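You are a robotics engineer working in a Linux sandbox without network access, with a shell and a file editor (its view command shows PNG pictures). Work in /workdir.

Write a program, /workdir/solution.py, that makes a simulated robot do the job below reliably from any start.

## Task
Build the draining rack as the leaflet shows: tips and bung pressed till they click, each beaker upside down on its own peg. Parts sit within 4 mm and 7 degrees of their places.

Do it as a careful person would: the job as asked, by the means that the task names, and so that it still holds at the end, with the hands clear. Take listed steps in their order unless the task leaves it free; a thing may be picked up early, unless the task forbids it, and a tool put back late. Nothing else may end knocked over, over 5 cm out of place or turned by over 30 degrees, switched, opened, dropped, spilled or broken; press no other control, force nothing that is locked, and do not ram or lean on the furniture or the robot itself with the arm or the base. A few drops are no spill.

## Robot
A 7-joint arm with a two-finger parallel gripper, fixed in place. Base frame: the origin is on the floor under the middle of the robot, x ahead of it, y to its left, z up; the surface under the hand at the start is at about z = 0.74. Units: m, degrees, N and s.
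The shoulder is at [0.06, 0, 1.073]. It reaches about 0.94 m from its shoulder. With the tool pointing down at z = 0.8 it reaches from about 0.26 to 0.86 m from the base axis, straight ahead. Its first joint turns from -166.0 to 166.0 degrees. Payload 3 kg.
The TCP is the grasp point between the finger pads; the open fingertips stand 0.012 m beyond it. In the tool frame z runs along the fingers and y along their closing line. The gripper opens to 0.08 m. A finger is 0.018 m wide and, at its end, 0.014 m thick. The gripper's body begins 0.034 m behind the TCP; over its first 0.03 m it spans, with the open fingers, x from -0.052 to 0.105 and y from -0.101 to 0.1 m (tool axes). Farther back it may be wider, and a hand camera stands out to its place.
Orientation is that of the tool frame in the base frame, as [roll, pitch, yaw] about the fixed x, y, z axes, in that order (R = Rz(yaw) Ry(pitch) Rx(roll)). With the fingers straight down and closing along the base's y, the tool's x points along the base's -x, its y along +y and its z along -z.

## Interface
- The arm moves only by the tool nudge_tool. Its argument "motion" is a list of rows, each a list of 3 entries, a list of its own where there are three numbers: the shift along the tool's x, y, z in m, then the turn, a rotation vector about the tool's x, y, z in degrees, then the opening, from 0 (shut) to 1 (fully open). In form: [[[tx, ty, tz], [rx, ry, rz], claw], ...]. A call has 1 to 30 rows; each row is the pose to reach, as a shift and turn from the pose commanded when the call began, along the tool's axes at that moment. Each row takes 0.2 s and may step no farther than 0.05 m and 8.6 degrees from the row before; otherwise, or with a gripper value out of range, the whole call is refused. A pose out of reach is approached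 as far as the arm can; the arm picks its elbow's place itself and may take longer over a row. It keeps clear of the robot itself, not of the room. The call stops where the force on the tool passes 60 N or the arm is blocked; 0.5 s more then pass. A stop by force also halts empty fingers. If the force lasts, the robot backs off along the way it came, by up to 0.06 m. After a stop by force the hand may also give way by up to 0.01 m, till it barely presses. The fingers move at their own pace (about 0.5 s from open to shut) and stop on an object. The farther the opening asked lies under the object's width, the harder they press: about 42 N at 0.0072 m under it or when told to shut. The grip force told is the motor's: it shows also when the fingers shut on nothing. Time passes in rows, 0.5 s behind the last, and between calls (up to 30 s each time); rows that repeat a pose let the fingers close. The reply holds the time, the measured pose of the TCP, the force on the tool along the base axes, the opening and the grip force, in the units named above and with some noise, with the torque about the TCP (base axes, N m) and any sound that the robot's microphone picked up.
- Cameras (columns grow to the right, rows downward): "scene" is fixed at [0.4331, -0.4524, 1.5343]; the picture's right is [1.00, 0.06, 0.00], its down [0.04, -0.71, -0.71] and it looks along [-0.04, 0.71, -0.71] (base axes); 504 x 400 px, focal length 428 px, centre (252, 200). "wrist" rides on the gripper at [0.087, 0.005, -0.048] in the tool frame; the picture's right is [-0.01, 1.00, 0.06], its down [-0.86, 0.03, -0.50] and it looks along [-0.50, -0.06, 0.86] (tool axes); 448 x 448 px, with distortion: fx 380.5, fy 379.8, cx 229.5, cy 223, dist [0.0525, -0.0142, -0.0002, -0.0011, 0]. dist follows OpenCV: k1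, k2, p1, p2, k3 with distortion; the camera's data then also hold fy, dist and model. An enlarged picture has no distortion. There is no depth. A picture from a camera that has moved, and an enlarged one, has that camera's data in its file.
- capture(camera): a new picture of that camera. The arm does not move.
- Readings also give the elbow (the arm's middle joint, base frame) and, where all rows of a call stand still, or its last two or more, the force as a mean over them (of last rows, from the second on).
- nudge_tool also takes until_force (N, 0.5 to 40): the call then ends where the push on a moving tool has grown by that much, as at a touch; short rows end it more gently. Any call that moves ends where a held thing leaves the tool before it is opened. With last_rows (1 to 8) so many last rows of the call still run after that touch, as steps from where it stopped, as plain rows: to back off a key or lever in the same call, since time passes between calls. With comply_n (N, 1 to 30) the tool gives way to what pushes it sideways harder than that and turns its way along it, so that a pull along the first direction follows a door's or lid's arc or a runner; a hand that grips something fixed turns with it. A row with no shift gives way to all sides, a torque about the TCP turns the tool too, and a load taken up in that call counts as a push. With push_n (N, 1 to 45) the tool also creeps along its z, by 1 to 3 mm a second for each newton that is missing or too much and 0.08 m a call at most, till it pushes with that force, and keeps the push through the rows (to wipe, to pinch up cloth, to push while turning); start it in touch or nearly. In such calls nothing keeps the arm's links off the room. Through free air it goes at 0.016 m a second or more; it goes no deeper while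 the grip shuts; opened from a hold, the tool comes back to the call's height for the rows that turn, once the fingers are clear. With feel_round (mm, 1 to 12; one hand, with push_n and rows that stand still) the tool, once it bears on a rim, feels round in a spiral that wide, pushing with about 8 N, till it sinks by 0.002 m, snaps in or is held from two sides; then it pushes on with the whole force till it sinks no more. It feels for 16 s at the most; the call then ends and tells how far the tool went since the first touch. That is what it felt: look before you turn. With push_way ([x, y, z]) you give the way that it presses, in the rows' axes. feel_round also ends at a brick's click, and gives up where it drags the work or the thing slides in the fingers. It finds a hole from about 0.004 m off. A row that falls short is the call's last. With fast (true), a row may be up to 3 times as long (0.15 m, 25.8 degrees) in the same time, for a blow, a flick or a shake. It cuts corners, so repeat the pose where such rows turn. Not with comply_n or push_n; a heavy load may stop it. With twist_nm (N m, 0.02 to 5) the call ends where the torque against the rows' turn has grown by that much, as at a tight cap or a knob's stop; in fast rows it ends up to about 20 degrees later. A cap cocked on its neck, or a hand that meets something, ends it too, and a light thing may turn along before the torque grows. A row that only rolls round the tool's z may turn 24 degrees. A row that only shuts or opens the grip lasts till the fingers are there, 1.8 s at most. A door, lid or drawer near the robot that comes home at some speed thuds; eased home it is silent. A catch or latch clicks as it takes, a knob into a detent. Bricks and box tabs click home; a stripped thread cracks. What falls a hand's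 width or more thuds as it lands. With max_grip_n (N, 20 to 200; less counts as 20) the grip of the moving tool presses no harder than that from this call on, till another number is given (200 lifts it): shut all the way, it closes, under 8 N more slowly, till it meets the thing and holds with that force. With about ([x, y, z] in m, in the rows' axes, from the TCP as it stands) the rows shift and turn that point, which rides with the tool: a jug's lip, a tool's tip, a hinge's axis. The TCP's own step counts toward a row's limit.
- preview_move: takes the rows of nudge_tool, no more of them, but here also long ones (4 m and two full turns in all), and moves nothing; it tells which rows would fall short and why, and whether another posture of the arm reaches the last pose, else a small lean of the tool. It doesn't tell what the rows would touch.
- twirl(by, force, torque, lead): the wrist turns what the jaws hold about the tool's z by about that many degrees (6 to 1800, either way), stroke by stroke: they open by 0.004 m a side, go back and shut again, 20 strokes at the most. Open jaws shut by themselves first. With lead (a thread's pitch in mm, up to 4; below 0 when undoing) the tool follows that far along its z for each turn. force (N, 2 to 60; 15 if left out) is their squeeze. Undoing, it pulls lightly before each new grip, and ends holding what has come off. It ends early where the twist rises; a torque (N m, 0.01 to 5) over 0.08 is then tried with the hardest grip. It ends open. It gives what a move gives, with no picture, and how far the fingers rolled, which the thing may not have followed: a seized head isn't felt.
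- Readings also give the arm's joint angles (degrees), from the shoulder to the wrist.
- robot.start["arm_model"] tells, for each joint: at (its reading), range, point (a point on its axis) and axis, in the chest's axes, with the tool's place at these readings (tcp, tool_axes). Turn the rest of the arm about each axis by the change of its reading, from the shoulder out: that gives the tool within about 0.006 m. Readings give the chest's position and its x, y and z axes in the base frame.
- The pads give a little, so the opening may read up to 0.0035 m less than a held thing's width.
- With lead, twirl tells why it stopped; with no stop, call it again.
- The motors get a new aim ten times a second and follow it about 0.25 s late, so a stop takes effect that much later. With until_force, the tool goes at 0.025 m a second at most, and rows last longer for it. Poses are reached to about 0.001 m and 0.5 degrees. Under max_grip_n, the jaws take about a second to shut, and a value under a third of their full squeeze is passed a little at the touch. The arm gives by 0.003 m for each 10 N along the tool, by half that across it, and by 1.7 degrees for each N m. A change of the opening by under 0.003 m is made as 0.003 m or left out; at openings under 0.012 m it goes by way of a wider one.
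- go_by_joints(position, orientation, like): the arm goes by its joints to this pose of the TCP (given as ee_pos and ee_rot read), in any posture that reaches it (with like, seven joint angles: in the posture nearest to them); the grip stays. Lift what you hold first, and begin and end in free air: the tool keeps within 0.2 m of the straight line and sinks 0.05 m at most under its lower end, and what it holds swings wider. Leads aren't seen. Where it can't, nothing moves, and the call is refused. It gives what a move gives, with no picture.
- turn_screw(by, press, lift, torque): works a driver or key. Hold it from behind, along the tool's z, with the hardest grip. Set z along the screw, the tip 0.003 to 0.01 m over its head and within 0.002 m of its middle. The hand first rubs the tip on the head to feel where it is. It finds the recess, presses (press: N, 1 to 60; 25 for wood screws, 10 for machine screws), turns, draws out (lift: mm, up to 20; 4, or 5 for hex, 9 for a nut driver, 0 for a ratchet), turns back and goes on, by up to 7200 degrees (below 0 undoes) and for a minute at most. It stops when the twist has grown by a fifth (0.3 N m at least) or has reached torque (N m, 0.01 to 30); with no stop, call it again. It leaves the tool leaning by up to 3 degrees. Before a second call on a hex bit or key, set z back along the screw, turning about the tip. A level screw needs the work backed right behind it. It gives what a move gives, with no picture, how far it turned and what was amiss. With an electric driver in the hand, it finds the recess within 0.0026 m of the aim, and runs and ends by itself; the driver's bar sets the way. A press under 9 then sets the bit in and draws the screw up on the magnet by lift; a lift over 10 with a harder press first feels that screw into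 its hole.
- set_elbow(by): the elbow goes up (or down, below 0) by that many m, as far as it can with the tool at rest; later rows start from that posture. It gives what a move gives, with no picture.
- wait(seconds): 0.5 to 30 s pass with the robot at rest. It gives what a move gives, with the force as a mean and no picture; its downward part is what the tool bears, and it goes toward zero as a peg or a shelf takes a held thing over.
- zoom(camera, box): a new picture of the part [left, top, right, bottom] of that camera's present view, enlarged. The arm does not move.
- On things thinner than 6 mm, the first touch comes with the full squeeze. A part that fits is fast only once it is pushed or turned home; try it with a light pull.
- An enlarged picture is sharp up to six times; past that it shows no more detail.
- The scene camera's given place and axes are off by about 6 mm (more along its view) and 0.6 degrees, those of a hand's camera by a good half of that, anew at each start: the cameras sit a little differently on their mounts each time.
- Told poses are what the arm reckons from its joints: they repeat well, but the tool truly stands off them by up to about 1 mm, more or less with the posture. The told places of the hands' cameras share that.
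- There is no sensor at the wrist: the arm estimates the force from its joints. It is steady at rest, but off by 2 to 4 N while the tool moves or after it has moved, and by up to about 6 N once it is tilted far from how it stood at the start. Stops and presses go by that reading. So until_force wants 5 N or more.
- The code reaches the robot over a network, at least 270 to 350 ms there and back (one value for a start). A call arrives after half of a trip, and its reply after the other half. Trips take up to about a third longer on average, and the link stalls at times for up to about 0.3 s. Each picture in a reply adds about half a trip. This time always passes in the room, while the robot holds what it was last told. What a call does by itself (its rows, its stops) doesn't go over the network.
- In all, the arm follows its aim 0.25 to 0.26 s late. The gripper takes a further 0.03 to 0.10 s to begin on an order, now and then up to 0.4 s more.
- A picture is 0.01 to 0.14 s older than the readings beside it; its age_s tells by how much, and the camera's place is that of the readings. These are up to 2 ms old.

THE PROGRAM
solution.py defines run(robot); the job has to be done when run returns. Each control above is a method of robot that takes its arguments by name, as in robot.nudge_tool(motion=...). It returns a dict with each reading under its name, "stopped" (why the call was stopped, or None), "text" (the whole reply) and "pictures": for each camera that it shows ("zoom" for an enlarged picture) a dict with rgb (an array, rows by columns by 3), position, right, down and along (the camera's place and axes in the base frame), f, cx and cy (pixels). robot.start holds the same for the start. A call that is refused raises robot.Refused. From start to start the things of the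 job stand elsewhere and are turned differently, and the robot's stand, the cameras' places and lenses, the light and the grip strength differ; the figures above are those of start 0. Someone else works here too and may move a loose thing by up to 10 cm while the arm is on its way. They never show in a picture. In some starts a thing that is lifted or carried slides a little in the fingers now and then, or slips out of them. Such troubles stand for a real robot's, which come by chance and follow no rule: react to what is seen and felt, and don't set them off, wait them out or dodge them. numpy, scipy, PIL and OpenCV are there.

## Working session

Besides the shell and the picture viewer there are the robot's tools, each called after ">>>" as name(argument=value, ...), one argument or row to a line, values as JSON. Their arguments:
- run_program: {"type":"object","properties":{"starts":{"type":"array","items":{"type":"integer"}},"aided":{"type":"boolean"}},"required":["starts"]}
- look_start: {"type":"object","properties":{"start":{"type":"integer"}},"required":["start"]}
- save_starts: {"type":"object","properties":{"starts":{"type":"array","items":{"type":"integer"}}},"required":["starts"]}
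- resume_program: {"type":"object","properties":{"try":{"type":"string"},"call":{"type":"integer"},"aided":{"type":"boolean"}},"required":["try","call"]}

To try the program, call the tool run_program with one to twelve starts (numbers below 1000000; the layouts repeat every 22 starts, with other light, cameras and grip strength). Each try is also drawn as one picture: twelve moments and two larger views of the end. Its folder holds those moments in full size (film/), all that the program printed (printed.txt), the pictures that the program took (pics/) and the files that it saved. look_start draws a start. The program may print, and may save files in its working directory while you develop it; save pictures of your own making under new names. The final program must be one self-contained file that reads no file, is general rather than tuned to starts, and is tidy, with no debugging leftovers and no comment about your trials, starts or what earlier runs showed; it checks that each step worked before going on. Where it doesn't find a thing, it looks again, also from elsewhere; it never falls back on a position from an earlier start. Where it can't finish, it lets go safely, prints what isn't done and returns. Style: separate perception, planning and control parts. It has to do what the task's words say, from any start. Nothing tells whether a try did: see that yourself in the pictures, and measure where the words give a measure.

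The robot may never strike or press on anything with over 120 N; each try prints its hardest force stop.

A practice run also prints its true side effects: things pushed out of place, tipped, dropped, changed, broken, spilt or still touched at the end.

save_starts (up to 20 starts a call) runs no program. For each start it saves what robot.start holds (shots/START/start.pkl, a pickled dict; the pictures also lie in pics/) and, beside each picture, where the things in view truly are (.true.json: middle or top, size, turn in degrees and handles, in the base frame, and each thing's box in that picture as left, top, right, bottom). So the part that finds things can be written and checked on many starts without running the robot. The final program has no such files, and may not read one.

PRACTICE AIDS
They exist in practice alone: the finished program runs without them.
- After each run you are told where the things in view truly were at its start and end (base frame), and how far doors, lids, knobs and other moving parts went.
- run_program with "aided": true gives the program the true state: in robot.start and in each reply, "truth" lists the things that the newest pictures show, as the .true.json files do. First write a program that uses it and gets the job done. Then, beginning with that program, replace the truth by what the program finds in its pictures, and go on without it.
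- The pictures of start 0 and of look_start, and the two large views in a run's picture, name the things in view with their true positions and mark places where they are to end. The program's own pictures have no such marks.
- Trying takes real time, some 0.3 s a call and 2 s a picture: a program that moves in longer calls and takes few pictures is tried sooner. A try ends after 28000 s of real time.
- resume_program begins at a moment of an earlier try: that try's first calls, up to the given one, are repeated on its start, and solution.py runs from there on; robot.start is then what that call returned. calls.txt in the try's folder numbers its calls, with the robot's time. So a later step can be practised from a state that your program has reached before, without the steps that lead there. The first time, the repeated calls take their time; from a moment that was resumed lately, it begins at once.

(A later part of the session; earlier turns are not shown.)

```bash
cd /workdir && wc -l src/*.py && cat build.py && cat src/10_geometry.py src/20_parts.py
```

```text
  203 src/10_geometry.py
  120 src/20_parts.py
  346 src/30_vision.py
  126 src/40_scene.py
  240 src/50_planning.py
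   80 src/60_control.py
  239 src/70_job.py
   65 src/90_dev.py
 1419 total
import glob,sys
dev='final' not in sys.argv
parts=[open(f).read().rstrip()+'\n' for f in sorted(glob.glob('/workdir/src/[1-%s]*.py'%('9' if dev else '8')))]
s='\n\n'.join(parts)
if not dev: s=''.join(l for l in s.splitlines(True) if not l.rstrip().endswith('# DEV'))
for a in sys.argv[1:]:
    if a.endswith('.py'): s+='\n'+open(a).read()
compile(s,'solution.py','exec');open('/workdir/solution.py','w').write(s);print(len(s.splitlines()),'lines')
"""Builds the draining rack in the order of the leaflet.

Perception fits surface models of the parts to the edges in wrist-camera pictures. Planning picks
a grasp that is clear of everything both where a part stands and where it has to go. Control
moves the arm and seats parts by feel. The job at the end ties them together and checks each step.
"""
import itertools
from dataclasses import dataclass, replace
from functools import cached_property

import cv2
import numpy as np
from scipy.optimize import least_squares, linear_sum_assignment
from scipy.spatial import ConvexHull, Delaunay, cKDTree
from scipy.spatial.transform import Rotation

# ======================================================================================
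# Geometry
# ======================================================================================

MM = 1e-3
X, Y, Z = np.eye(3)


def turn(vector):
    """Rotation matrix of a rotation vector in degrees."""
    return cv2.Rodrigues(np.radians(np.asarray(vector, float)))[0]


def turn_vector(rotation):
    return Rotation.from_matrix(rotation).as_rotvec(degrees=True)


def frame(position=(0, 0, 0), rotation=np.eye(3)):
    pose = np.eye(4)
    pose[:3, :3], pose[:3, 3] = rotation, position
    return pose


def inverse(pose):
    return frame(-pose[:3, :3].T @ pose[:3, 3], pose[:3, :3].T)


def apply(pose, points):
    return np.asarray(points) @ pose[:3, :3].T + pose[:3, 3]


def shifted(pose, offset):
    return frame(offset) @ pose


def turned(pose, vector, pivot=None):
    """The pose turned by a rotation vector about a pivot, by default its own origin."""
    pivot = pose[:3, 3] if pivot is None else pivot
    return frame(pivot, turn(vector)) @ frame(-pivot) @ pose


def unit(vectors):
    return vectors / np.maximum(np.linalg.norm(vectors, axis=-1, keepdims=True), 1e-12)


def heading(vector):
    return np.degrees(np.arctan2(vector[1], vector[0]))


def toward(angle):
    return np.array([np.cos(np.radians(angle)), np.sin(np.radians(angle)), 0.0])


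def wrapped(angle, period=360.0):
    return (angle + period / 2) % period - period / 2


def angle_between(a, b):
    return np.degrees(np.arccos(np.clip(unit(a) @ unit(b), -1, 1)))


def gap(a, b):
    """Distance of two points as seen from above."""
    return float(np.hypot(a[0] - b[0], a[1] - b[1]))


def between(a, b, share):
    return frame(a[:3, 3] + share * (b - a)[:3, 3], a[:3, :3] @ turn(share * turn_vector(a[:3, :3].T @ b[:3, :3])))


def difference(a, b):
    """Distance and angle between two poses."""
    return np.linalg.norm((a - b)[:3, 3]), np.linalg.norm(turn_vector(a[:3, :3].T @ b[:3, :3]))


def grid(centre, reach, step):
    """A level square of points round the centre."""
    x, y = np.meshgrid(*[np.arange(-reach, reach + step / 2, step)] * 2)
    return np.dstack([x, y, 0 * x]) + centre


class Piece:
    """A profile of (radius, height, shows as an edge), in mm, swept round a point or a rectangle."""

    def __init__(self, profile, core=(0, 0), at=(0, 0, 0), rotation=np.eye(3), facets=6):
        profile = np.array(profile, float)
        angles = np.concatenate([np.linspace(q, q + 1, facets + 1) for q in range(4)]) * np.pi / 2
        corners = np.repeat([(1, 1), (-1, 1), (-1, -1), (1, -1)], facets + 1, axis=0) * core
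        rims = corners + profile[:, None, :1] * np.c_[np.cos(angles), np.sin(angles)]
        rims[profile[:, 0] == 0] = 0
        grid = np.dstack([rims, np.repeat(profile[:, 1:2], len(angles), axis=1)])
        middles = (angles + np.append(angles[1:], 2 * np.pi)) / 2
        outward, upward = np.diff(profile[:, :2], axis=0).T[:, :, None]
        normals = np.dstack([upward * np.cos(middles), upward * np.sin(middles), -outward + 0 * middles])
        self.grid = (grid @ rotation.T + at) * MM
        self.normals = unit(normals) @ rotation.T
        self.sharp = profile[:, 2] > 0

    def faces(self):
        here, beside = self.grid, np.roll(self.grid, -1, axis=1)
        quads = np.stack([here[:-1], beside[:-1], beside[1:], here[1:]], axis=2).reshape(-1, 4, 3)
        real = np.linalg.norm(np.cross(quads[:, 2] - quads[:, 0], quads[:, 3] - quads[:, 1]), axis=1) > 1e-9
        return quads[real], self.normals.reshape(-1, 3)[real]

    def edges(self):
        """Rows of start, end, the normals of both neighbouring faces, and whether the edge is sharp."""
        padded = np.concatenate([self.normals[:1], self.normals, self.normals[-1:]])
        sharp = np.broadcast_to(self.sharp[:, None], self.grid.shape[:2])
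        around = np.dstack([self.grid, np.roll(self.grid, -1, axis=1), padded[:-1], padded[1:], sharp])
        along = np.dstack([self.grid[:-1], self.grid[1:], np.roll(self.normals, 1, axis=1), self.normals,
                           0 * sharp[1:]])
        return np.vstack([around.reshape(-1, 13), along.reshape(-1, 13)])


class Shape:
    """The surface of a rigid thing, with sample points on all lines that can show as edges."""

    def __init__(self, pieces, scale=1.0, spacing=1.5):
        quads, self.normals = (np.concatenate(part) for part in zip(*(p.faces() for p in pieces)))
        self.quads = scale * quads
        edges = np.vstack([p.edges() for p in pieces])
        spans = edges[:, 3:6] - edges[:, :3]
        lengths = np.linalg.norm(spans, axis=1)
        marks = np.arange(spacing * MM / 2, lengths.sum(), spacing * MM)
        index = np.searchsorted(np.cumsum(lengths), marks)
        share = (np.cumsum(lengths)[index] - marks) / lengths[index]
        self.points = scale * (edges[index, 3:6] - share[:, None] * spans[index])
        self.tangents = unit(spans[index])
        self.sides = np.stack([edges[index, 6:9], edges[index, 9:12]])
        self.side_heights = (self.sides * self.points).sum(axis=2)
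        self.sharp = edges[index, 12] > 0
        self.low, self.high = self.quads.min(axis=(0, 1)), self.quads.max(axis=(0, 1))
        self.middle, self.radius = (self.low + self.high) / 2, np.linalg.norm(self.high - self.low) / 2
        self.skin, self.skin_normals = self.surface(300)
        self.usual_outline = len(self.outline(np.array([0.1, 0.1, 0.3]))[0])

    @cached_property
    def hull(self):
        return ConvexHull(self.quads.reshape(-1, 3))

    @cached_property
    def corners(self):
        return self.hull.points[self.hull.vertices]

    @cached_property
    def cloud(self):
        """Surface points about a millimetre apart."""
        return np.float32(self.surface(min(int(2 * self.hull.area / MM ** 2), 150000))[0])

    def encloses(self, points, margin=0.0):
        """Which of the points lie within the convex hull."""
        return np.all(points @ self.hull.equations[:, :3].T + self.hull.equations[:, 3] < margin, axis=1)

    def hides(self, eye, points):
        """Which of the points this surface hides from the eye, all in the shape's own frame."""
        corners, rays = self.quads - eye, points - eye
        heights = np.einsum("ij,ij->i", corners[:, 0], self.normals)
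        front = heights < 0
        fences = unit(np.cross(np.roll(corners[front], -1, axis=1), corners[front]))
        inside = np.ones((len(points), front.sum()), bool)
        for side in range(4):
            inside &= rays @ fences[:, side].T >= -1e-9
        ray, quad = np.nonzero(inside)
        behind = np.einsum("ij,ij->i", rays[ray], self.normals[front][quad]) - heights[front][quad]
        hidden = np.zeros(len(points), bool)
        hidden[ray[behind < -0.15 * MM]] = True
        return hidden

    def outline(self, eye, most=None):
        """Points and tangents of the edges seen from the eye."""
        left, right = self.sides @ eye > self.side_heights
        index = np.flatnonzero((left != right) | (self.sharp & left))
        if most and len(index) > most:
            index = index[np.arange(most) * len(index) // most]
        index = index[~self.hides(eye, self.points[index])]
        return self.points[index], self.tangents[index]

    def surface(self, count):
        """Points spread evenly over the surface, with their normals."""
        random = np.random.default_rng(0)
        triangles = np.concatenate([self.quads[:, [0, 1, 2]], self.quads[:, [0, 2, 3]]])
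        areas = np.linalg.norm(np.cross(*(triangles[:, k] - triangles[:, 0] for k in (1, 2))), axis=1)
        index = np.searchsorted(np.cumsum(areas), (np.arange(count) + 0.5) / count * areas.sum())
        points = np.einsum("ij,ijk->ik", random.dirichlet(np.ones(3), count), triangles[index])
        return points, np.tile(self.normals, (2, 1))[index]


# ======================================================================================
# The parts, in mm at nominal size, with z up from each part's foot
# ======================================================================================

PEG_SOCKETS = [(x, 46) for x in (-117, -39, 39, 117)]
HOOP_SOCKETS = [(x, y) for x in (-142, -105, -68) for y in (-16, -72)]
PANEL_DISCS = [(x, 62) for x in (-44.4, -14.8, 14.8, 44.4)]
LEAFLET_SLOPE, LEAFLET_FOOT = 60, 5 * MM


def rounded(radius, height, fillet, sharp=0):
    """Profile of a rounded upper corner and the flat top inside it."""
    return [(radius, height - fillet, 0), (radius - 0.29 * fillet, height - 0.29 * fillet, sharp),
            (radius - fillet + 0.01, height, 0), (0, height, 0)]


def socket(at, outer, top, bore, chamfer, **form):
    profile = [(outer, 16, 0), (outer, top, 1), (bore + chamfer, top, 0), (bore, top - chamfer, 1), (bore, 16, 0)]
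    return Piece(profile, at=(*at, 0), **form)


def stripe(radius, core, at, facets=1):
    return Piece([(radius, 0, 1), (0, 0, 0)], core, at, facets=facets)


def wire(path, radius):
    """Round rods from corner to corner of a path in the y-z plane."""
    return [Piece([(radius, 0, 0), (radius, np.hypot(y1 - y0, z1 - z0), 0)], at=(0, y0, z0), facets=4,
                  rotation=turn(-X * heading((z1 - z0, y1 - y0))))
            for (y0, z0), (y1, z1) in zip(path, path[1:])]


RACK = [
    Piece([(3, 0, 0), *rounded(3, 16, 3)], core=(157, 87), facets=2),
    *(socket(at, 9.83, 31.8, 4.86, 0.8) for at in PEG_SOCKETS),
    *(socket(at, 7.86, 29.9, 3.54, 1.7) for at in HOOP_SOCKETS),
    socket((-12, -44), 33.3, 29.9, 28.75, 1.8, facets=10),
    socket((78, -44), 4.1, 24, 0.1, 1.5, core=(42.7, 28.7), facets=1),
    socket((143, -44), 10.35, 24.7, 5.33, 0.8),
    *(stripe(0.94, (149.5, 0), (0, y, 16.35)) for y in (-80.15, -4.5, 2.7, 9.9, 74.8))]
PANEL = [stripe(0.1, (60.7, 34.2), (0, 44.8, 0.05)), *(stripe(8.5, (0, 0), (*at, 0.1), 4) for at in PANEL_DISCS)]
LEAFLET = [stripe(0.1, (210, 148.5), (-126.2, 148.5, 0)), *PANEL]
DISH = [Piece([(0, 0, 0), (1.5, 0, 0), (3, 1.8, 0), (3, 24.1, 1), (0.4, 24.1, 1), (0.4, 3, 0), (0, 3, 0)],
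              core=(38.9, 24.9), facets=2)]
BUNG = [Piece([(0, 0, 0), (3.6, 0, 0), (5.1, 1.5, 0), (5.1, 6.3, 0), (8.9, 6.3, 0), (10.44, 7.8, 0),
               (10.44, 22.2, 0), (9.07, 23.65, 1), (0, 23.65, 0)])]
GRATE = [
    Piece([(0, 0, 0), (0.01, 0, 0), (1, 1, 0), *rounded(1, 7.7, 1, 1)], core=(36.6, 22.3), facets=1),
    Piece([(2.5, 7.7, 0), *rounded(2.5, 36, 2.5)], core=(3.3, 10), facets=2),
    *(stripe(1.88, (0, 15.4), (side * (11.67 + 9 * k), 0, 8.35), 2) for side in (1, -1) for k in range(3))]
HOOP = [
    Piece([(0, 78.9, 0), (0.01, 78.9, 0), (1.8, 79.6, 0), (2.5, 81.4, 0), *rounded(2.5, 91.9, 2.5)],
          core=(3.5, 12.5), facets=2),
    *wire([(-28, 0), (-28, 75), (-26.3, 80.6), (-22.6, 83.9), (-18, 85), (18, 85), (22.6, 83.9), (26.3, 80.6),
           (28, 75), (28, 0)], 2.95)]
POT = [Piece([(0, 0, 0), (26, 0, 0), (27.8, 1.8, 0), (27.8, 79.7, 1), (25.9, 79.7, 1), (25.9, 3, 0), (0, 3, 0)],
             facets=10)]
INSERT = [Piece([(0, 0, 0), (22, 0, 0), (23.8, 2, 0), (23.8, 7.1, 1), (3.8, 7.1, 0), (3.8, 84.8, 0), (5.85, 84.8, 0),
                 (7.85, 86.8, 0), (7.85, 101.2, 0), (5.9, 103.2, 0), (0, 103.2, 0)], facets=8)]
PEG = [Piece([(0, 0, 0), (3, 0, 0), (4.5, 1.5, 0), (4.5, 15.3, 0), (9.47, 15.3, 0), (9.47, 18.7, 0), (6.6, 21, 0),
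              (6.6, 90.3, 1), (4.55, 90.3, 0), (4.55, 97.7, 0), (3.4, 99.2, 1), (0, 99.2, 0)])]
TIP = [Piece([(0, 9, 0), (4.9, 9, 0), (4.9, 0, 1), (10.05, 0, 1), *rounded(10.05, 13.6, 1, 1)])]
BEAKER = [Piece([(0, 65.5, 0), (21.7, 65.5, 0), (25.8, 0, 1), (27.75, 0, 1), *rounded(23.7, 67.7, 2, 1)], facets=10)]


@dataclass(frozen=True)
class Hold:
    """Where the TCP goes on a part, the width between the pads, and the turn of their closing line from y."""
    at: tuple
    width: float
    yaw: float = 0
    cost: float = 0


@dataclass(frozen=True, eq=False)
class Kind:
    """A kind of part: how it looks, where its seats on the rack are, how deep it goes in, and how it is held."""
    name: str
    tint: str
    pieces: list
    seats: list
    depth: float
    holds: list
    round: bool = True
    stands: bool = True
    squeeze: float = 200
    clicks: bool = False
    scale: float = 1.0

    @cached_property
    def shape(self):
        return Shape(self.pieces, self.scale)

    @property
    def mm(self):
        return self.scale * MM


PARTS = [
    Kind("dish", "pale", DISH, [(78, -44, 16)], 8,
         [*(Hold((x, 0, 25), 55.8, 0, abs(x) / 20) for x in (0, 14, 28)),
          *(Hold((40.6, y, 25), 2.6, 90, 2 + abs(y) / 20) for y in (0, -12, 12)),
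          *(Hold((x, 26.6, 25), 2.6, 0, 2 + abs(x) / 20) for x in (0, -26, 26))], round=False, squeeze=25),
    Kind("bung", "dark", BUNG, [(143, -44, 18.4)], 6.3,
         [Hold((0, 0, 23), 20.9), Hold((0, 0, 27), 20.9, cost=2)], clicks=True),
    Kind("grate", "teal", GRATE, [(78, -44, 19)], 21,
         [Hold((0, 0, 36), 11.6, 90), Hold((0, 0, 37), 25, 0, 1), Hold((0, 7, 38), 11.6, 90, 2),
          Hold((0, 0, 40), 11.6, 90, 2), Hold((4, 0, 40), 25, 0, 3)], round=False),
    Kind("hoop", "grey", HOOP, [(x, -44, 16) for x in (-68, -105, -142)], 14,
         [Hold((0, 0, 86), 12, 90), Hold((0, 0, 92), 12, 90, 1)], round=False, stands=False),
    Kind("pot", "grey", POT, [(-12, -44, 16)], 14,
         [Hold((0, 0, 72), 55.6), Hold((0, 0, 78), 55.6, cost=1), Hold((5, 0, 74), 55.6, cost=4)], squeeze=25),
    Kind("insert", "teal", INSERT, [(-12, -44, 19)], 77,
         [Hold((0, 0, 96), 15.7), Hold((0, 0, 101), 15.7, cost=1)]),
    Kind("peg", "pale", PEG, [(*at, 16.5) for at in PEG_SOCKETS], 15.3,
         [Hold((0, 0, 83), 13.2), Hold((0, 0, 90), 13.2, cost=1)], stands=False),
    Kind("tip", "teal", TIP, [(*at, 106.8) for at in PEG_SOCKETS], 9,
         [Hold((0, 0, 15), 20.1), Hold((0, 0, 17.5), 20.1, cost=1), Hold((0, 0, 20), 20.1, cost=3)], clicks=True),
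    Kind("beaker", "vivid", BEAKER, [(*at, 55) for at in PEG_SOCKETS], 65.5,
         [Hold((0, 0, 58), 50), Hold((0, 0, 66), 49, cost=1), Hold((5, 0, 64), 49, cost=4)], squeeze=20)]
```

```bash
cd /workdir && cat src/30_vision.py
```

```text
# ======================================================================================
# Perception: pictures and model fitting
# ======================================================================================

DIRECTIONS = 8


@dataclass(eq=False)
class Thing:
    """Quality is the share of its outline that met edges; sightings count how often all of it was in view."""
    shape: Shape
    pose: np.ndarray
    kind: Kind = None
    quality: float = 0.0
    sightings: float = 0.0
    hue: float = 0.0

    @property
    def middle(self):
        return apply(self.pose, self.shape.middle)

    @property
    def corners(self):
        return apply(self.pose, self.shape.corners)

    def overlaps(self, other):
        return np.linalg.norm(self.middle - other.middle) < self.shape.radius + other.shape.radius and any(
            a.shape.encloses(apply(inverse(a.pose) @ b.pose, b.shape.skin), 0.5 * MM).mean() > 0.25
            for a, b in ((self, other), (other, self)))


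def tool_pose(reading):
    return frame(reading["ee_pos"], Rotation.from_euler("xyz", reading["ee_rot"], degrees=True).as_matrix())


def camera_pose(picture):
    axes = np.array([picture["right"], picture["down"], picture["along"]]).T
    return frame(picture["position"], Rotation.from_matrix(axes).as_matrix())


def tones(rgb):
    """Log brightness and two colour differences, which don't depend on the exposure."""
    mix = np.float32([(1 / 3, 1 / 3, 1 / 3), (0.707, -0.707, 0), (0.408, 0.408, -0.816)])
    return np.log(np.float32(rgb) + 8) @ mix.T


class Camera:
    """What has been learnt about the wrist camera: the error of its mount and its colour cast."""

    def __init__(self, start):
        self.told = inverse(tool_pose(start)) @ camera_pose(start["pictures"]["wrist"])
        self.error = np.eye(4)
        self.cast = np.zeros(2)

    @property
    def in_tool(self):
        return self.told @ self.error


class View:
    """One undistorted picture of the wrist camera."""

    def __init__(self, picture, camera, opening):
        self.rgb, self.camera, self.opening = np.asarray(picture["rgb"]), camera, opening
        self.f, self.centre = picture["f"], np.array([picture["cx"], picture["cy"]]) - 0.5
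        self.told, self.size = camera_pose(picture), np.array(self.rgb.shape[1::-1])
        if "dist" in picture:
            lens, ideal = (np.array([(self.f, 0, self.centre[0]), (0, fy, self.centre[1]), (0, 0, 1)])
                           for fy in (picture["fy"], self.f))
            maps = cv2.initUndistortRectifyMap(lens, np.float64(picture["dist"]), None, ideal, self.size, cv2.CV_32FC1)
            self.rgb = cv2.remap(self.rgb, *maps, cv2.INTER_CUBIC, borderMode=cv2.BORDER_REPLICATE)

    @property
    def pose(self):
        return self.told @ self.camera.error

    def pixels(self, local):
        return self.centre + self.f * local[..., :2] / np.maximum(local[..., 2:], 1e-3)

    def project(self, points):
        return self.pixels(apply(inverse(self.pose), points))

    def sample(self, layer, pixels):
        columns, rows = np.moveaxis(np.clip(np.rint(pixels), 0, self.size - 1).astype(int), -1, 0)
        return layer[rows, columns]

    @cached_property
    def clear(self):
        """Which pixels are away from the border and not covered by the fingers."""
        mask = np.zeros(self.rgb.shape[:2], np.uint8)
        mask[6:-6, 6:-6] = 1
        for side, (low, high) in itertools.product((1, -1), [((-10.5, -1, -14), (10.5, 16, 13.5)),
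                                                             ((-12, 5, -14), (12, 20, -6)),
                                                             ((-13, 6, -34), (13, 28, -14))]):
            corners = (np.array(list(itertools.product(*zip(low, high)))) * MM + Y * self.opening / 2) * (1, side, 1)
            pixels = self.pixels(apply(inverse(self.camera.in_tool), corners))
            cv2.fillConvexPoly(mask, cv2.convexHull(np.int32(pixels)), 0)
        return mask > 0

    def shows(self, pixels):
        return self.sample(self.clear, pixels)

    def colours(self):
        """Tones with the picture's own brightness and the camera's cast taken out."""
        colours = tones(cv2.GaussianBlur(self.rgb, (0, 0), 1.0))
        return colours - np.float32([np.median(colours[::4, ::4, 0]), *self.camera.cast])

    @cached_property
    def tints(self):
        light, red, yellow = cv2.split(self.colours())
        strength, hue = cv2.cartToPolar(red, yellow, angleInDegrees=True)
        return {"pale": (strength < 0.12) & (light > -0.3), "grey": strength < 0.17,
                "dark": (strength < 0.17) & (light < -0.3), "vivid": strength > 0.11,
                "teal": (strength > 0.14) & (hue > 175) & (hue < 232)}

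    @cached_property
    def slopes(self):
        """Gradients of brightness and colour along both picture axes, in 1/64 of the picture's grain."""
        logs = np.log(np.float32(self.rgb) + 40)
        red, green, blue = cv2.split(cv2.GaussianBlur(logs, (0, 0), 1.2))
        layers = cv2.merge([cv2.GaussianBlur(logs.mean(axis=2), (0, 0), 0.9),
                            1.5 * (red - green), 1.5 * (blue - (red + green) / 2)])
        slopes = [cv2.Scharr(layers, cv2.CV_32F, *order, scale=1 / 32) for order in ((1, 0), (0, 1))]
        grain = max(np.median(np.linalg.norm(slopes[0][::3, ::3], axis=2)), 0.002)
        return [np.int16(slope * (64 / grain)) for slope in slopes]

    def edge_peaks(self, pixels, normals, reach):
        """Along each normal: where edges cross it, how distinct they are (0 to 1) and how strong."""
        offsets = np.arange(-np.ceil(reach) - 1, np.ceil(reach) + 2)
        spots = np.float32(pixels[:, None] + offsets[:, None] * normals[:, None])
        right, down = (cv2.remap(slope, spots, None, cv2.INTER_LINEAR) / np.float32(64) for slope in self.slopes)
        nx, ny = np.float32(normals.T[:, :, None, None])
        across = ((right * nx + down * ny) ** 2).sum(axis=2)
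        aligned = (across / ((right ** 2 + down ** 2).sum(axis=2) + 1e-9))[:, 1:-1]
        strength = np.sqrt(across)
        before, here, after = strength[:, :-2], strength[:, 1:-1], strength[:, 2:]
        peak = (here > before) & (here >= after)
        places = offsets[1:-1] + peak * 0.5 * (before - after) / np.minimum(before - 2 * here + after, -1e-6)
        return places, peak * here ** 3 / (here ** 3 + 2.5 ** 3) * aligned ** 3, here

    def edge_maps(self, tint=None):
        """One layer for each direction, high near edges of that direction that border on the tint."""
        right, down = (np.float32(slope) / 64 for slope in self.slopes)
        xx, xy, yy = (np.einsum("ijk,ijk->ij", a, b) for a, b in ((right, right), (right, down), (down, down)))
        block = np.ones((3, 3), np.uint8)
        allowed = self.clear * (cv2.dilate(np.uint8(self.tints[tint]), block, iterations=2) if tint else np.uint8(1))
        layers = []
        for c, s, _ in np.float32([toward(180 * k / DIRECTIONS) for k in range(DIRECTIONS)]):
            across = c * c * xx + 2 * c * s * xy + s * s * yy
            distinct = across / (across + 4 ** 2) * (across / (xx + yy + 1e-6)) ** 2 * allowed
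            layers.append(cv2.blur(cv2.dilate(distinct, block), (3, 3)) - 0.7 * cv2.blur(distinct, (25, 25)))
        return np.int8(100 * np.stack(layers))


def hidden_by(things, eye, points):
    """Which of the points are hidden from the eye behind one of the things."""
    hidden = np.zeros(len(points), bool)
    rays = unit(points - eye)
    for thing in things:
        to_middle = thing.middle - eye
        near = ~hidden & (to_middle @ to_middle - (rays @ to_middle) ** 2 < thing.shape.radius ** 2)
        if near.any():
            to_thing = inverse(thing.pose)
            hidden[near] = thing.shape.hides(apply(to_thing, eye), apply(to_thing, points[near]))
    return hidden


def outline(shape, view, to_camera, others=()):
    """The shape's visible edge points, with their pixels, edge normals and pixels per mm."""
    points, tangents = shape.outline(np.linalg.inv(to_camera)[:3, 3])
    local = apply(to_camera, points)
    pixels = view.pixels(local)
    normals = unit(view.pixels(apply(to_camera, points + 1e-4 * tangents)) - pixels)[:, ::-1] * (1, -1)
    seen = view.shows(pixels)
    seen[seen] = ~hidden_by(others, view.pose[:3, 3], apply(view.pose, local[seen]))
    return points[seen], pixels[seen], normals[seen], view.f * MM / local[seen, 2]


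def fit(shape, views, to_camera, spread, reaches, others=(), start=None):
    """Pulls a shape's outline onto the edges in the views, looking less far (mm) in each round.

    to_camera(x, view) places the shape for the parameters x, which are expected within spread of
    zero. Returns them, the share of the outline that lies on edges, and the number of its points.
    """
    spread = np.float64(spread)
    x = np.zeros(len(spread)) if start is None else start
    for reach in reaches:
        tracks = []
        for view in views:
            points, pixels, normals, scale = outline(shape, view, to_camera(x, view), others)
            if len(points) >= 5:
                moved = [view.pixels(apply(to_camera(x + step, view), points)) for step in np.diag(spread * 1e-3)]
                slopes = ((np.array(moved) - pixels) * normals).sum(axis=2).T * 1e3
                tracks.append((slopes, scale, *view.edge_peaks(pixels, normals, max(reach * scale.max(), 3))))
        if not tracks:
            return x, 0.0, 0
        move = np.zeros(len(x))
        for blur in reach * np.array([0.5, 0.5, 0.4, 0.3, 0.25, 0.2]):
            matrix, vector, found = np.eye(len(x)), -x / spread, []
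            for slopes, scale, places, distinct, strength in tracks:
                width = np.maximum(blur * scale, 0.8)
                near = distinct * np.exp(-0.5 * ((places - (slopes @ move)[:, None]) / width[:, None]) ** 2)
                pull = near * np.sqrt(strength)
                aims = (pull * places).sum(axis=1) / (pull.sum(axis=1) + 1e-12)
                found.append(near.max(axis=1))
                weights = found[-1] / (found[-1] + 0.3) / (2 * width) ** 2
                matrix = matrix + slopes.T @ (weights[:, None] * slopes)
                vector = vector + slopes.T @ (weights * aims)
            move = np.linalg.solve(matrix, vector)
        x = x + move * spread
    found = np.concatenate(found)
    return x, found.mean(), len(found)


def views_of(thing, views):
    """Those views in whose field the thing may lie."""
    def in_field(view):
        local = apply(inverse(view.pose), thing.middle)
        margin = view.f * thing.shape.radius / max(local[2], 0.02)
        return np.all(np.abs(view.pixels(local) - view.size / 2) < view.size / 2 + margin)
    return [view for view in views if in_field(view)]


def refined(thing, views, others=(), spread=(4, 4, 3, 1, 1, 4), reaches=(5, 2.5, 1.2)):
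    """The thing at the nearby pose that fits the views best; spread is in mm and degrees."""
    def pose(x):
        return shifted(turned(thing.pose, x[3:], thing.middle), x[:3] * MM)
    x, quality, count = fit(thing.shape, views_of(thing, views), lambda x, view: inverse(view.pose) @ pose(x),
                            spread, reaches, [other for other in others if other is not thing])
    return replace(thing, pose=pose(x), quality=quality, sightings=count / thing.shape.usual_outline)


def surface_pixels(thing, view, others=()):
    """Pixels at which the view shows the thing's surface."""
    eye = view.pose[:3, 3]
    points, normals = apply(thing.pose, thing.shape.skin), thing.shape.skin_normals @ thing.pose[:3, :3].T
    points = points[np.einsum("ij,ij->i", unit(eye - points), normals) > 0.3]
    pixels = view.project(points[~hidden_by([thing, *others], eye, points)])
    return pixels[view.shows(pixels)]


def tinted_share(thing, views, others=()):
    hits = [view.sample(view.tints[thing.kind.tint], surface_pixels(thing, view, others))
            for view in views_of(thing, views)]
    return sum(map(np.sum, hits)) / max(sum(map(len, hits)), 1)


def mean_hue(thing, views, others=()):
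    colours = [view.sample(view.colours(), surface_pixels(thing, view, others)) for view in views_of(thing, views)]
    return heading(np.median(np.concatenate(colours)[:, 1:], axis=0))


def candidates(shape, tint, views, spots, rests, count, tile=0.08):
    """Tries each rest pose on each spot; returns the poses whose outlines meet the most edges."""
    maps = [view.edge_maps(tint) for view in views]
    busy, seen = np.zeros((2, len(spots)))
    for view, layers in zip(views, maps):
        pixels = view.project(spots + np.mean([apply(rest, shape.middle) for rest in rests], axis=0))
        window = int(2 * shape.radius * view.f / (view.pose[2, 3] - spots[0, 2])) + 1
        edges = cv2.boxFilter(np.float32(layers.max(axis=0) > 45), -1, (window, window), normalize=False)
        busy += view.shows(pixels) & (view.sample(edges, pixels) > 2 * window)
        seen += view.shows(pixels)
    spots = spots[busy > 0.6 * seen]
    _, tiles = np.unique(spots[:, :2] // tile, axis=0, return_inverse=True)
    best, choice = np.zeros(len(spots)), np.zeros(len(spots), int)
    for members in (np.flatnonzero(tiles == k) for k in np.unique(tiles)):
        centre = spots[members].mean(axis=0)
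        column = np.concatenate([spots[members[::7]], spots[members[::7]] + shape.high * Z])
        shares = np.array([view.shows(view.project(column)).mean() for view in views])
        chosen = [k for k in np.argsort(-shares)[:4] if shares[k] > 0.2]
        for number, rest in enumerate(rests):
            total, weight = np.zeros((2, len(members)))
            for view, layers in ((views[k], maps[k]) for k in chosen):
                to_camera = inverse(view.pose) @ shifted(rest, centre)
                points, tangents = shape.outline(inverse(to_camera)[:3, 3], 48)
                local = apply(to_camera, points)
                along = view.pixels(apply(to_camera, points + 1e-4 * tangents)) - view.pixels(local)
                layer = np.rint((heading(along.T) + 90) * DIRECTIONS / 180).astype(int) % DIRECTIONS
                lens = np.array([(view.f, 0, view.centre[0] + 0.5), (0, view.f, view.centre[1] + 0.5), Z])
                offsets = lens @ ((spots[members] - centre) @ view.pose[:3, :3]).T
                u, v, depth = np.float32(lens @ local.T)[:, :, None] + np.float32(offsets)[:, None]
                columns, rows = (np.int32(np.clip(a / depth, 0, n - 1)) for a, n in zip((u, v), view.size.tolist()))
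                shown = view.clear[rows, columns]
                total += (layers[layer[:, None], rows, columns] * shown).sum(axis=0) / 100 / (len(points) + 1)
                weight += shown.sum(axis=0) / (len(points) + 1)
            score = total / (weight + 0.5)
            better = score > best[members]
            best[members[better]], choice[members[better]] = score[better], number
    poses = []
    while len(poses) < count and best.max(initial=0) > 0.15:
        k = best.argmax()
        poses.append(shifted(rests[choice[k]], spots[k]))
        best[np.linalg.norm(spots - spots[k], axis=1) < 10 * MM] = 0
    return poses


def spot_rack(view, level):
    """The rack's pose and scale from the pattern of its dark holes, with the holes that were seen."""
    eye, way = view.pose[:3, 3], view.pose[:3, 2]
    plane = grid(eye + way * (level + 30 * MM - eye[2]) / way[2], 0.35, MM)
    pixels = np.float32(view.project(plane))
    light = cv2.GaussianBlur(cv2.remap(tones(view.rgb)[:, :, 0], pixels, None, cv2.INTER_LINEAR), (0, 0), 0.7)
    ring = np.uint8(np.abs(np.linalg.norm(grid(np.zeros(3), 7, 1), axis=2) - 6.7) < 0.5)
    depth = cv2.GaussianBlur(cv2.erode(light, ring) - light, (0, 0), 1.0) * view.shows(pixels)
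    peaks = (depth == cv2.dilate(depth, np.ones((13, 13)))) & (depth > 0.17)
    darkest = np.argsort(-depth[peaks])[:40]
    blobs, pixels, depth = (layer[peaks][darkest] for layer in (plane @ (1, 1j, 0), pixels, depth))
    holes = np.array([(*at, 31) for at in PEG_SOCKETS] + [(*at, 29) for at in HOOP_SOCKETS] + [(143, -44, 24)]) * MM
    pattern = holes @ (1, 1j, 0)
    best, result = 0, None
    for a, b in ((0, 3), (1, 3), (5, 2), (9, 1), (9, 0), (4, 1)):
        similarities = (blobs[None] - blobs[:, None]) / (pattern[b] - pattern[a])
        for i, j in np.argwhere(np.abs(np.abs(similarities) - 1) < 0.15):
            misses = np.abs((blobs[i] + similarities[i, j] * (pattern - pattern[a]))[:, None] - blobs)
            met = misses.min(axis=1) < 4 * MM
            score = depth[misses.argmin(axis=1)[met]].sum()
            if met.sum() >= 7 and score > best:
                origin = blobs[i] - similarities[i, j] * pattern[a]
                pose = frame((origin.real, origin.imag, level), turn(Z * np.angle(similarities[i, j], deg=True)))
                best, result = score, (pose, holes[met], pixels[misses.argmin(axis=1)[met]])
    return result


def calibrate(camera, views, level):
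    """Finds the rack's pose, the size of the kit and the camera's mounting error together."""
    sightings = [(view, *found) for view in views if (found := spot_rack(view, level))]
    if len(sightings) < 2:
        return None

    def rack_pose(x):
        return sightings[0][1] @ frame(x[:3] * MM, turn(Z * x[3]))

    def error(x):
        return frame(x[5:8] * MM, turn(x[8:]))

    def to_camera(x, view):
        return inverse(view.told @ error(x)) @ rack_pose(x) @ np.diag([1 + x[4]] * 3 + [1])

    def misses(x):
        return np.concatenate([x / spread] + [(view.pixels(apply(to_camera(x, view), holes)) - pixels).ravel()
                                              for view, _, holes, pixels in sightings])
    spread = np.array([20, 20, 20, 3, 0.06, 4, 4, 4, 0.4, 0.4, 0.4])
    x = least_squares(misses, np.zeros(11), loss="soft_l1", x_scale=spread).x
    x, quality, _ = fit(Shape(RACK, spacing=2.5), views, to_camera, spread, (4, 2.5, 1.5, 1.2), start=x)
    camera.error = error(x)
    return Thing(Shape(RACK, 1 + x[4], 2.5), rack_pose(x), quality=quality), 1 + x[4]
```

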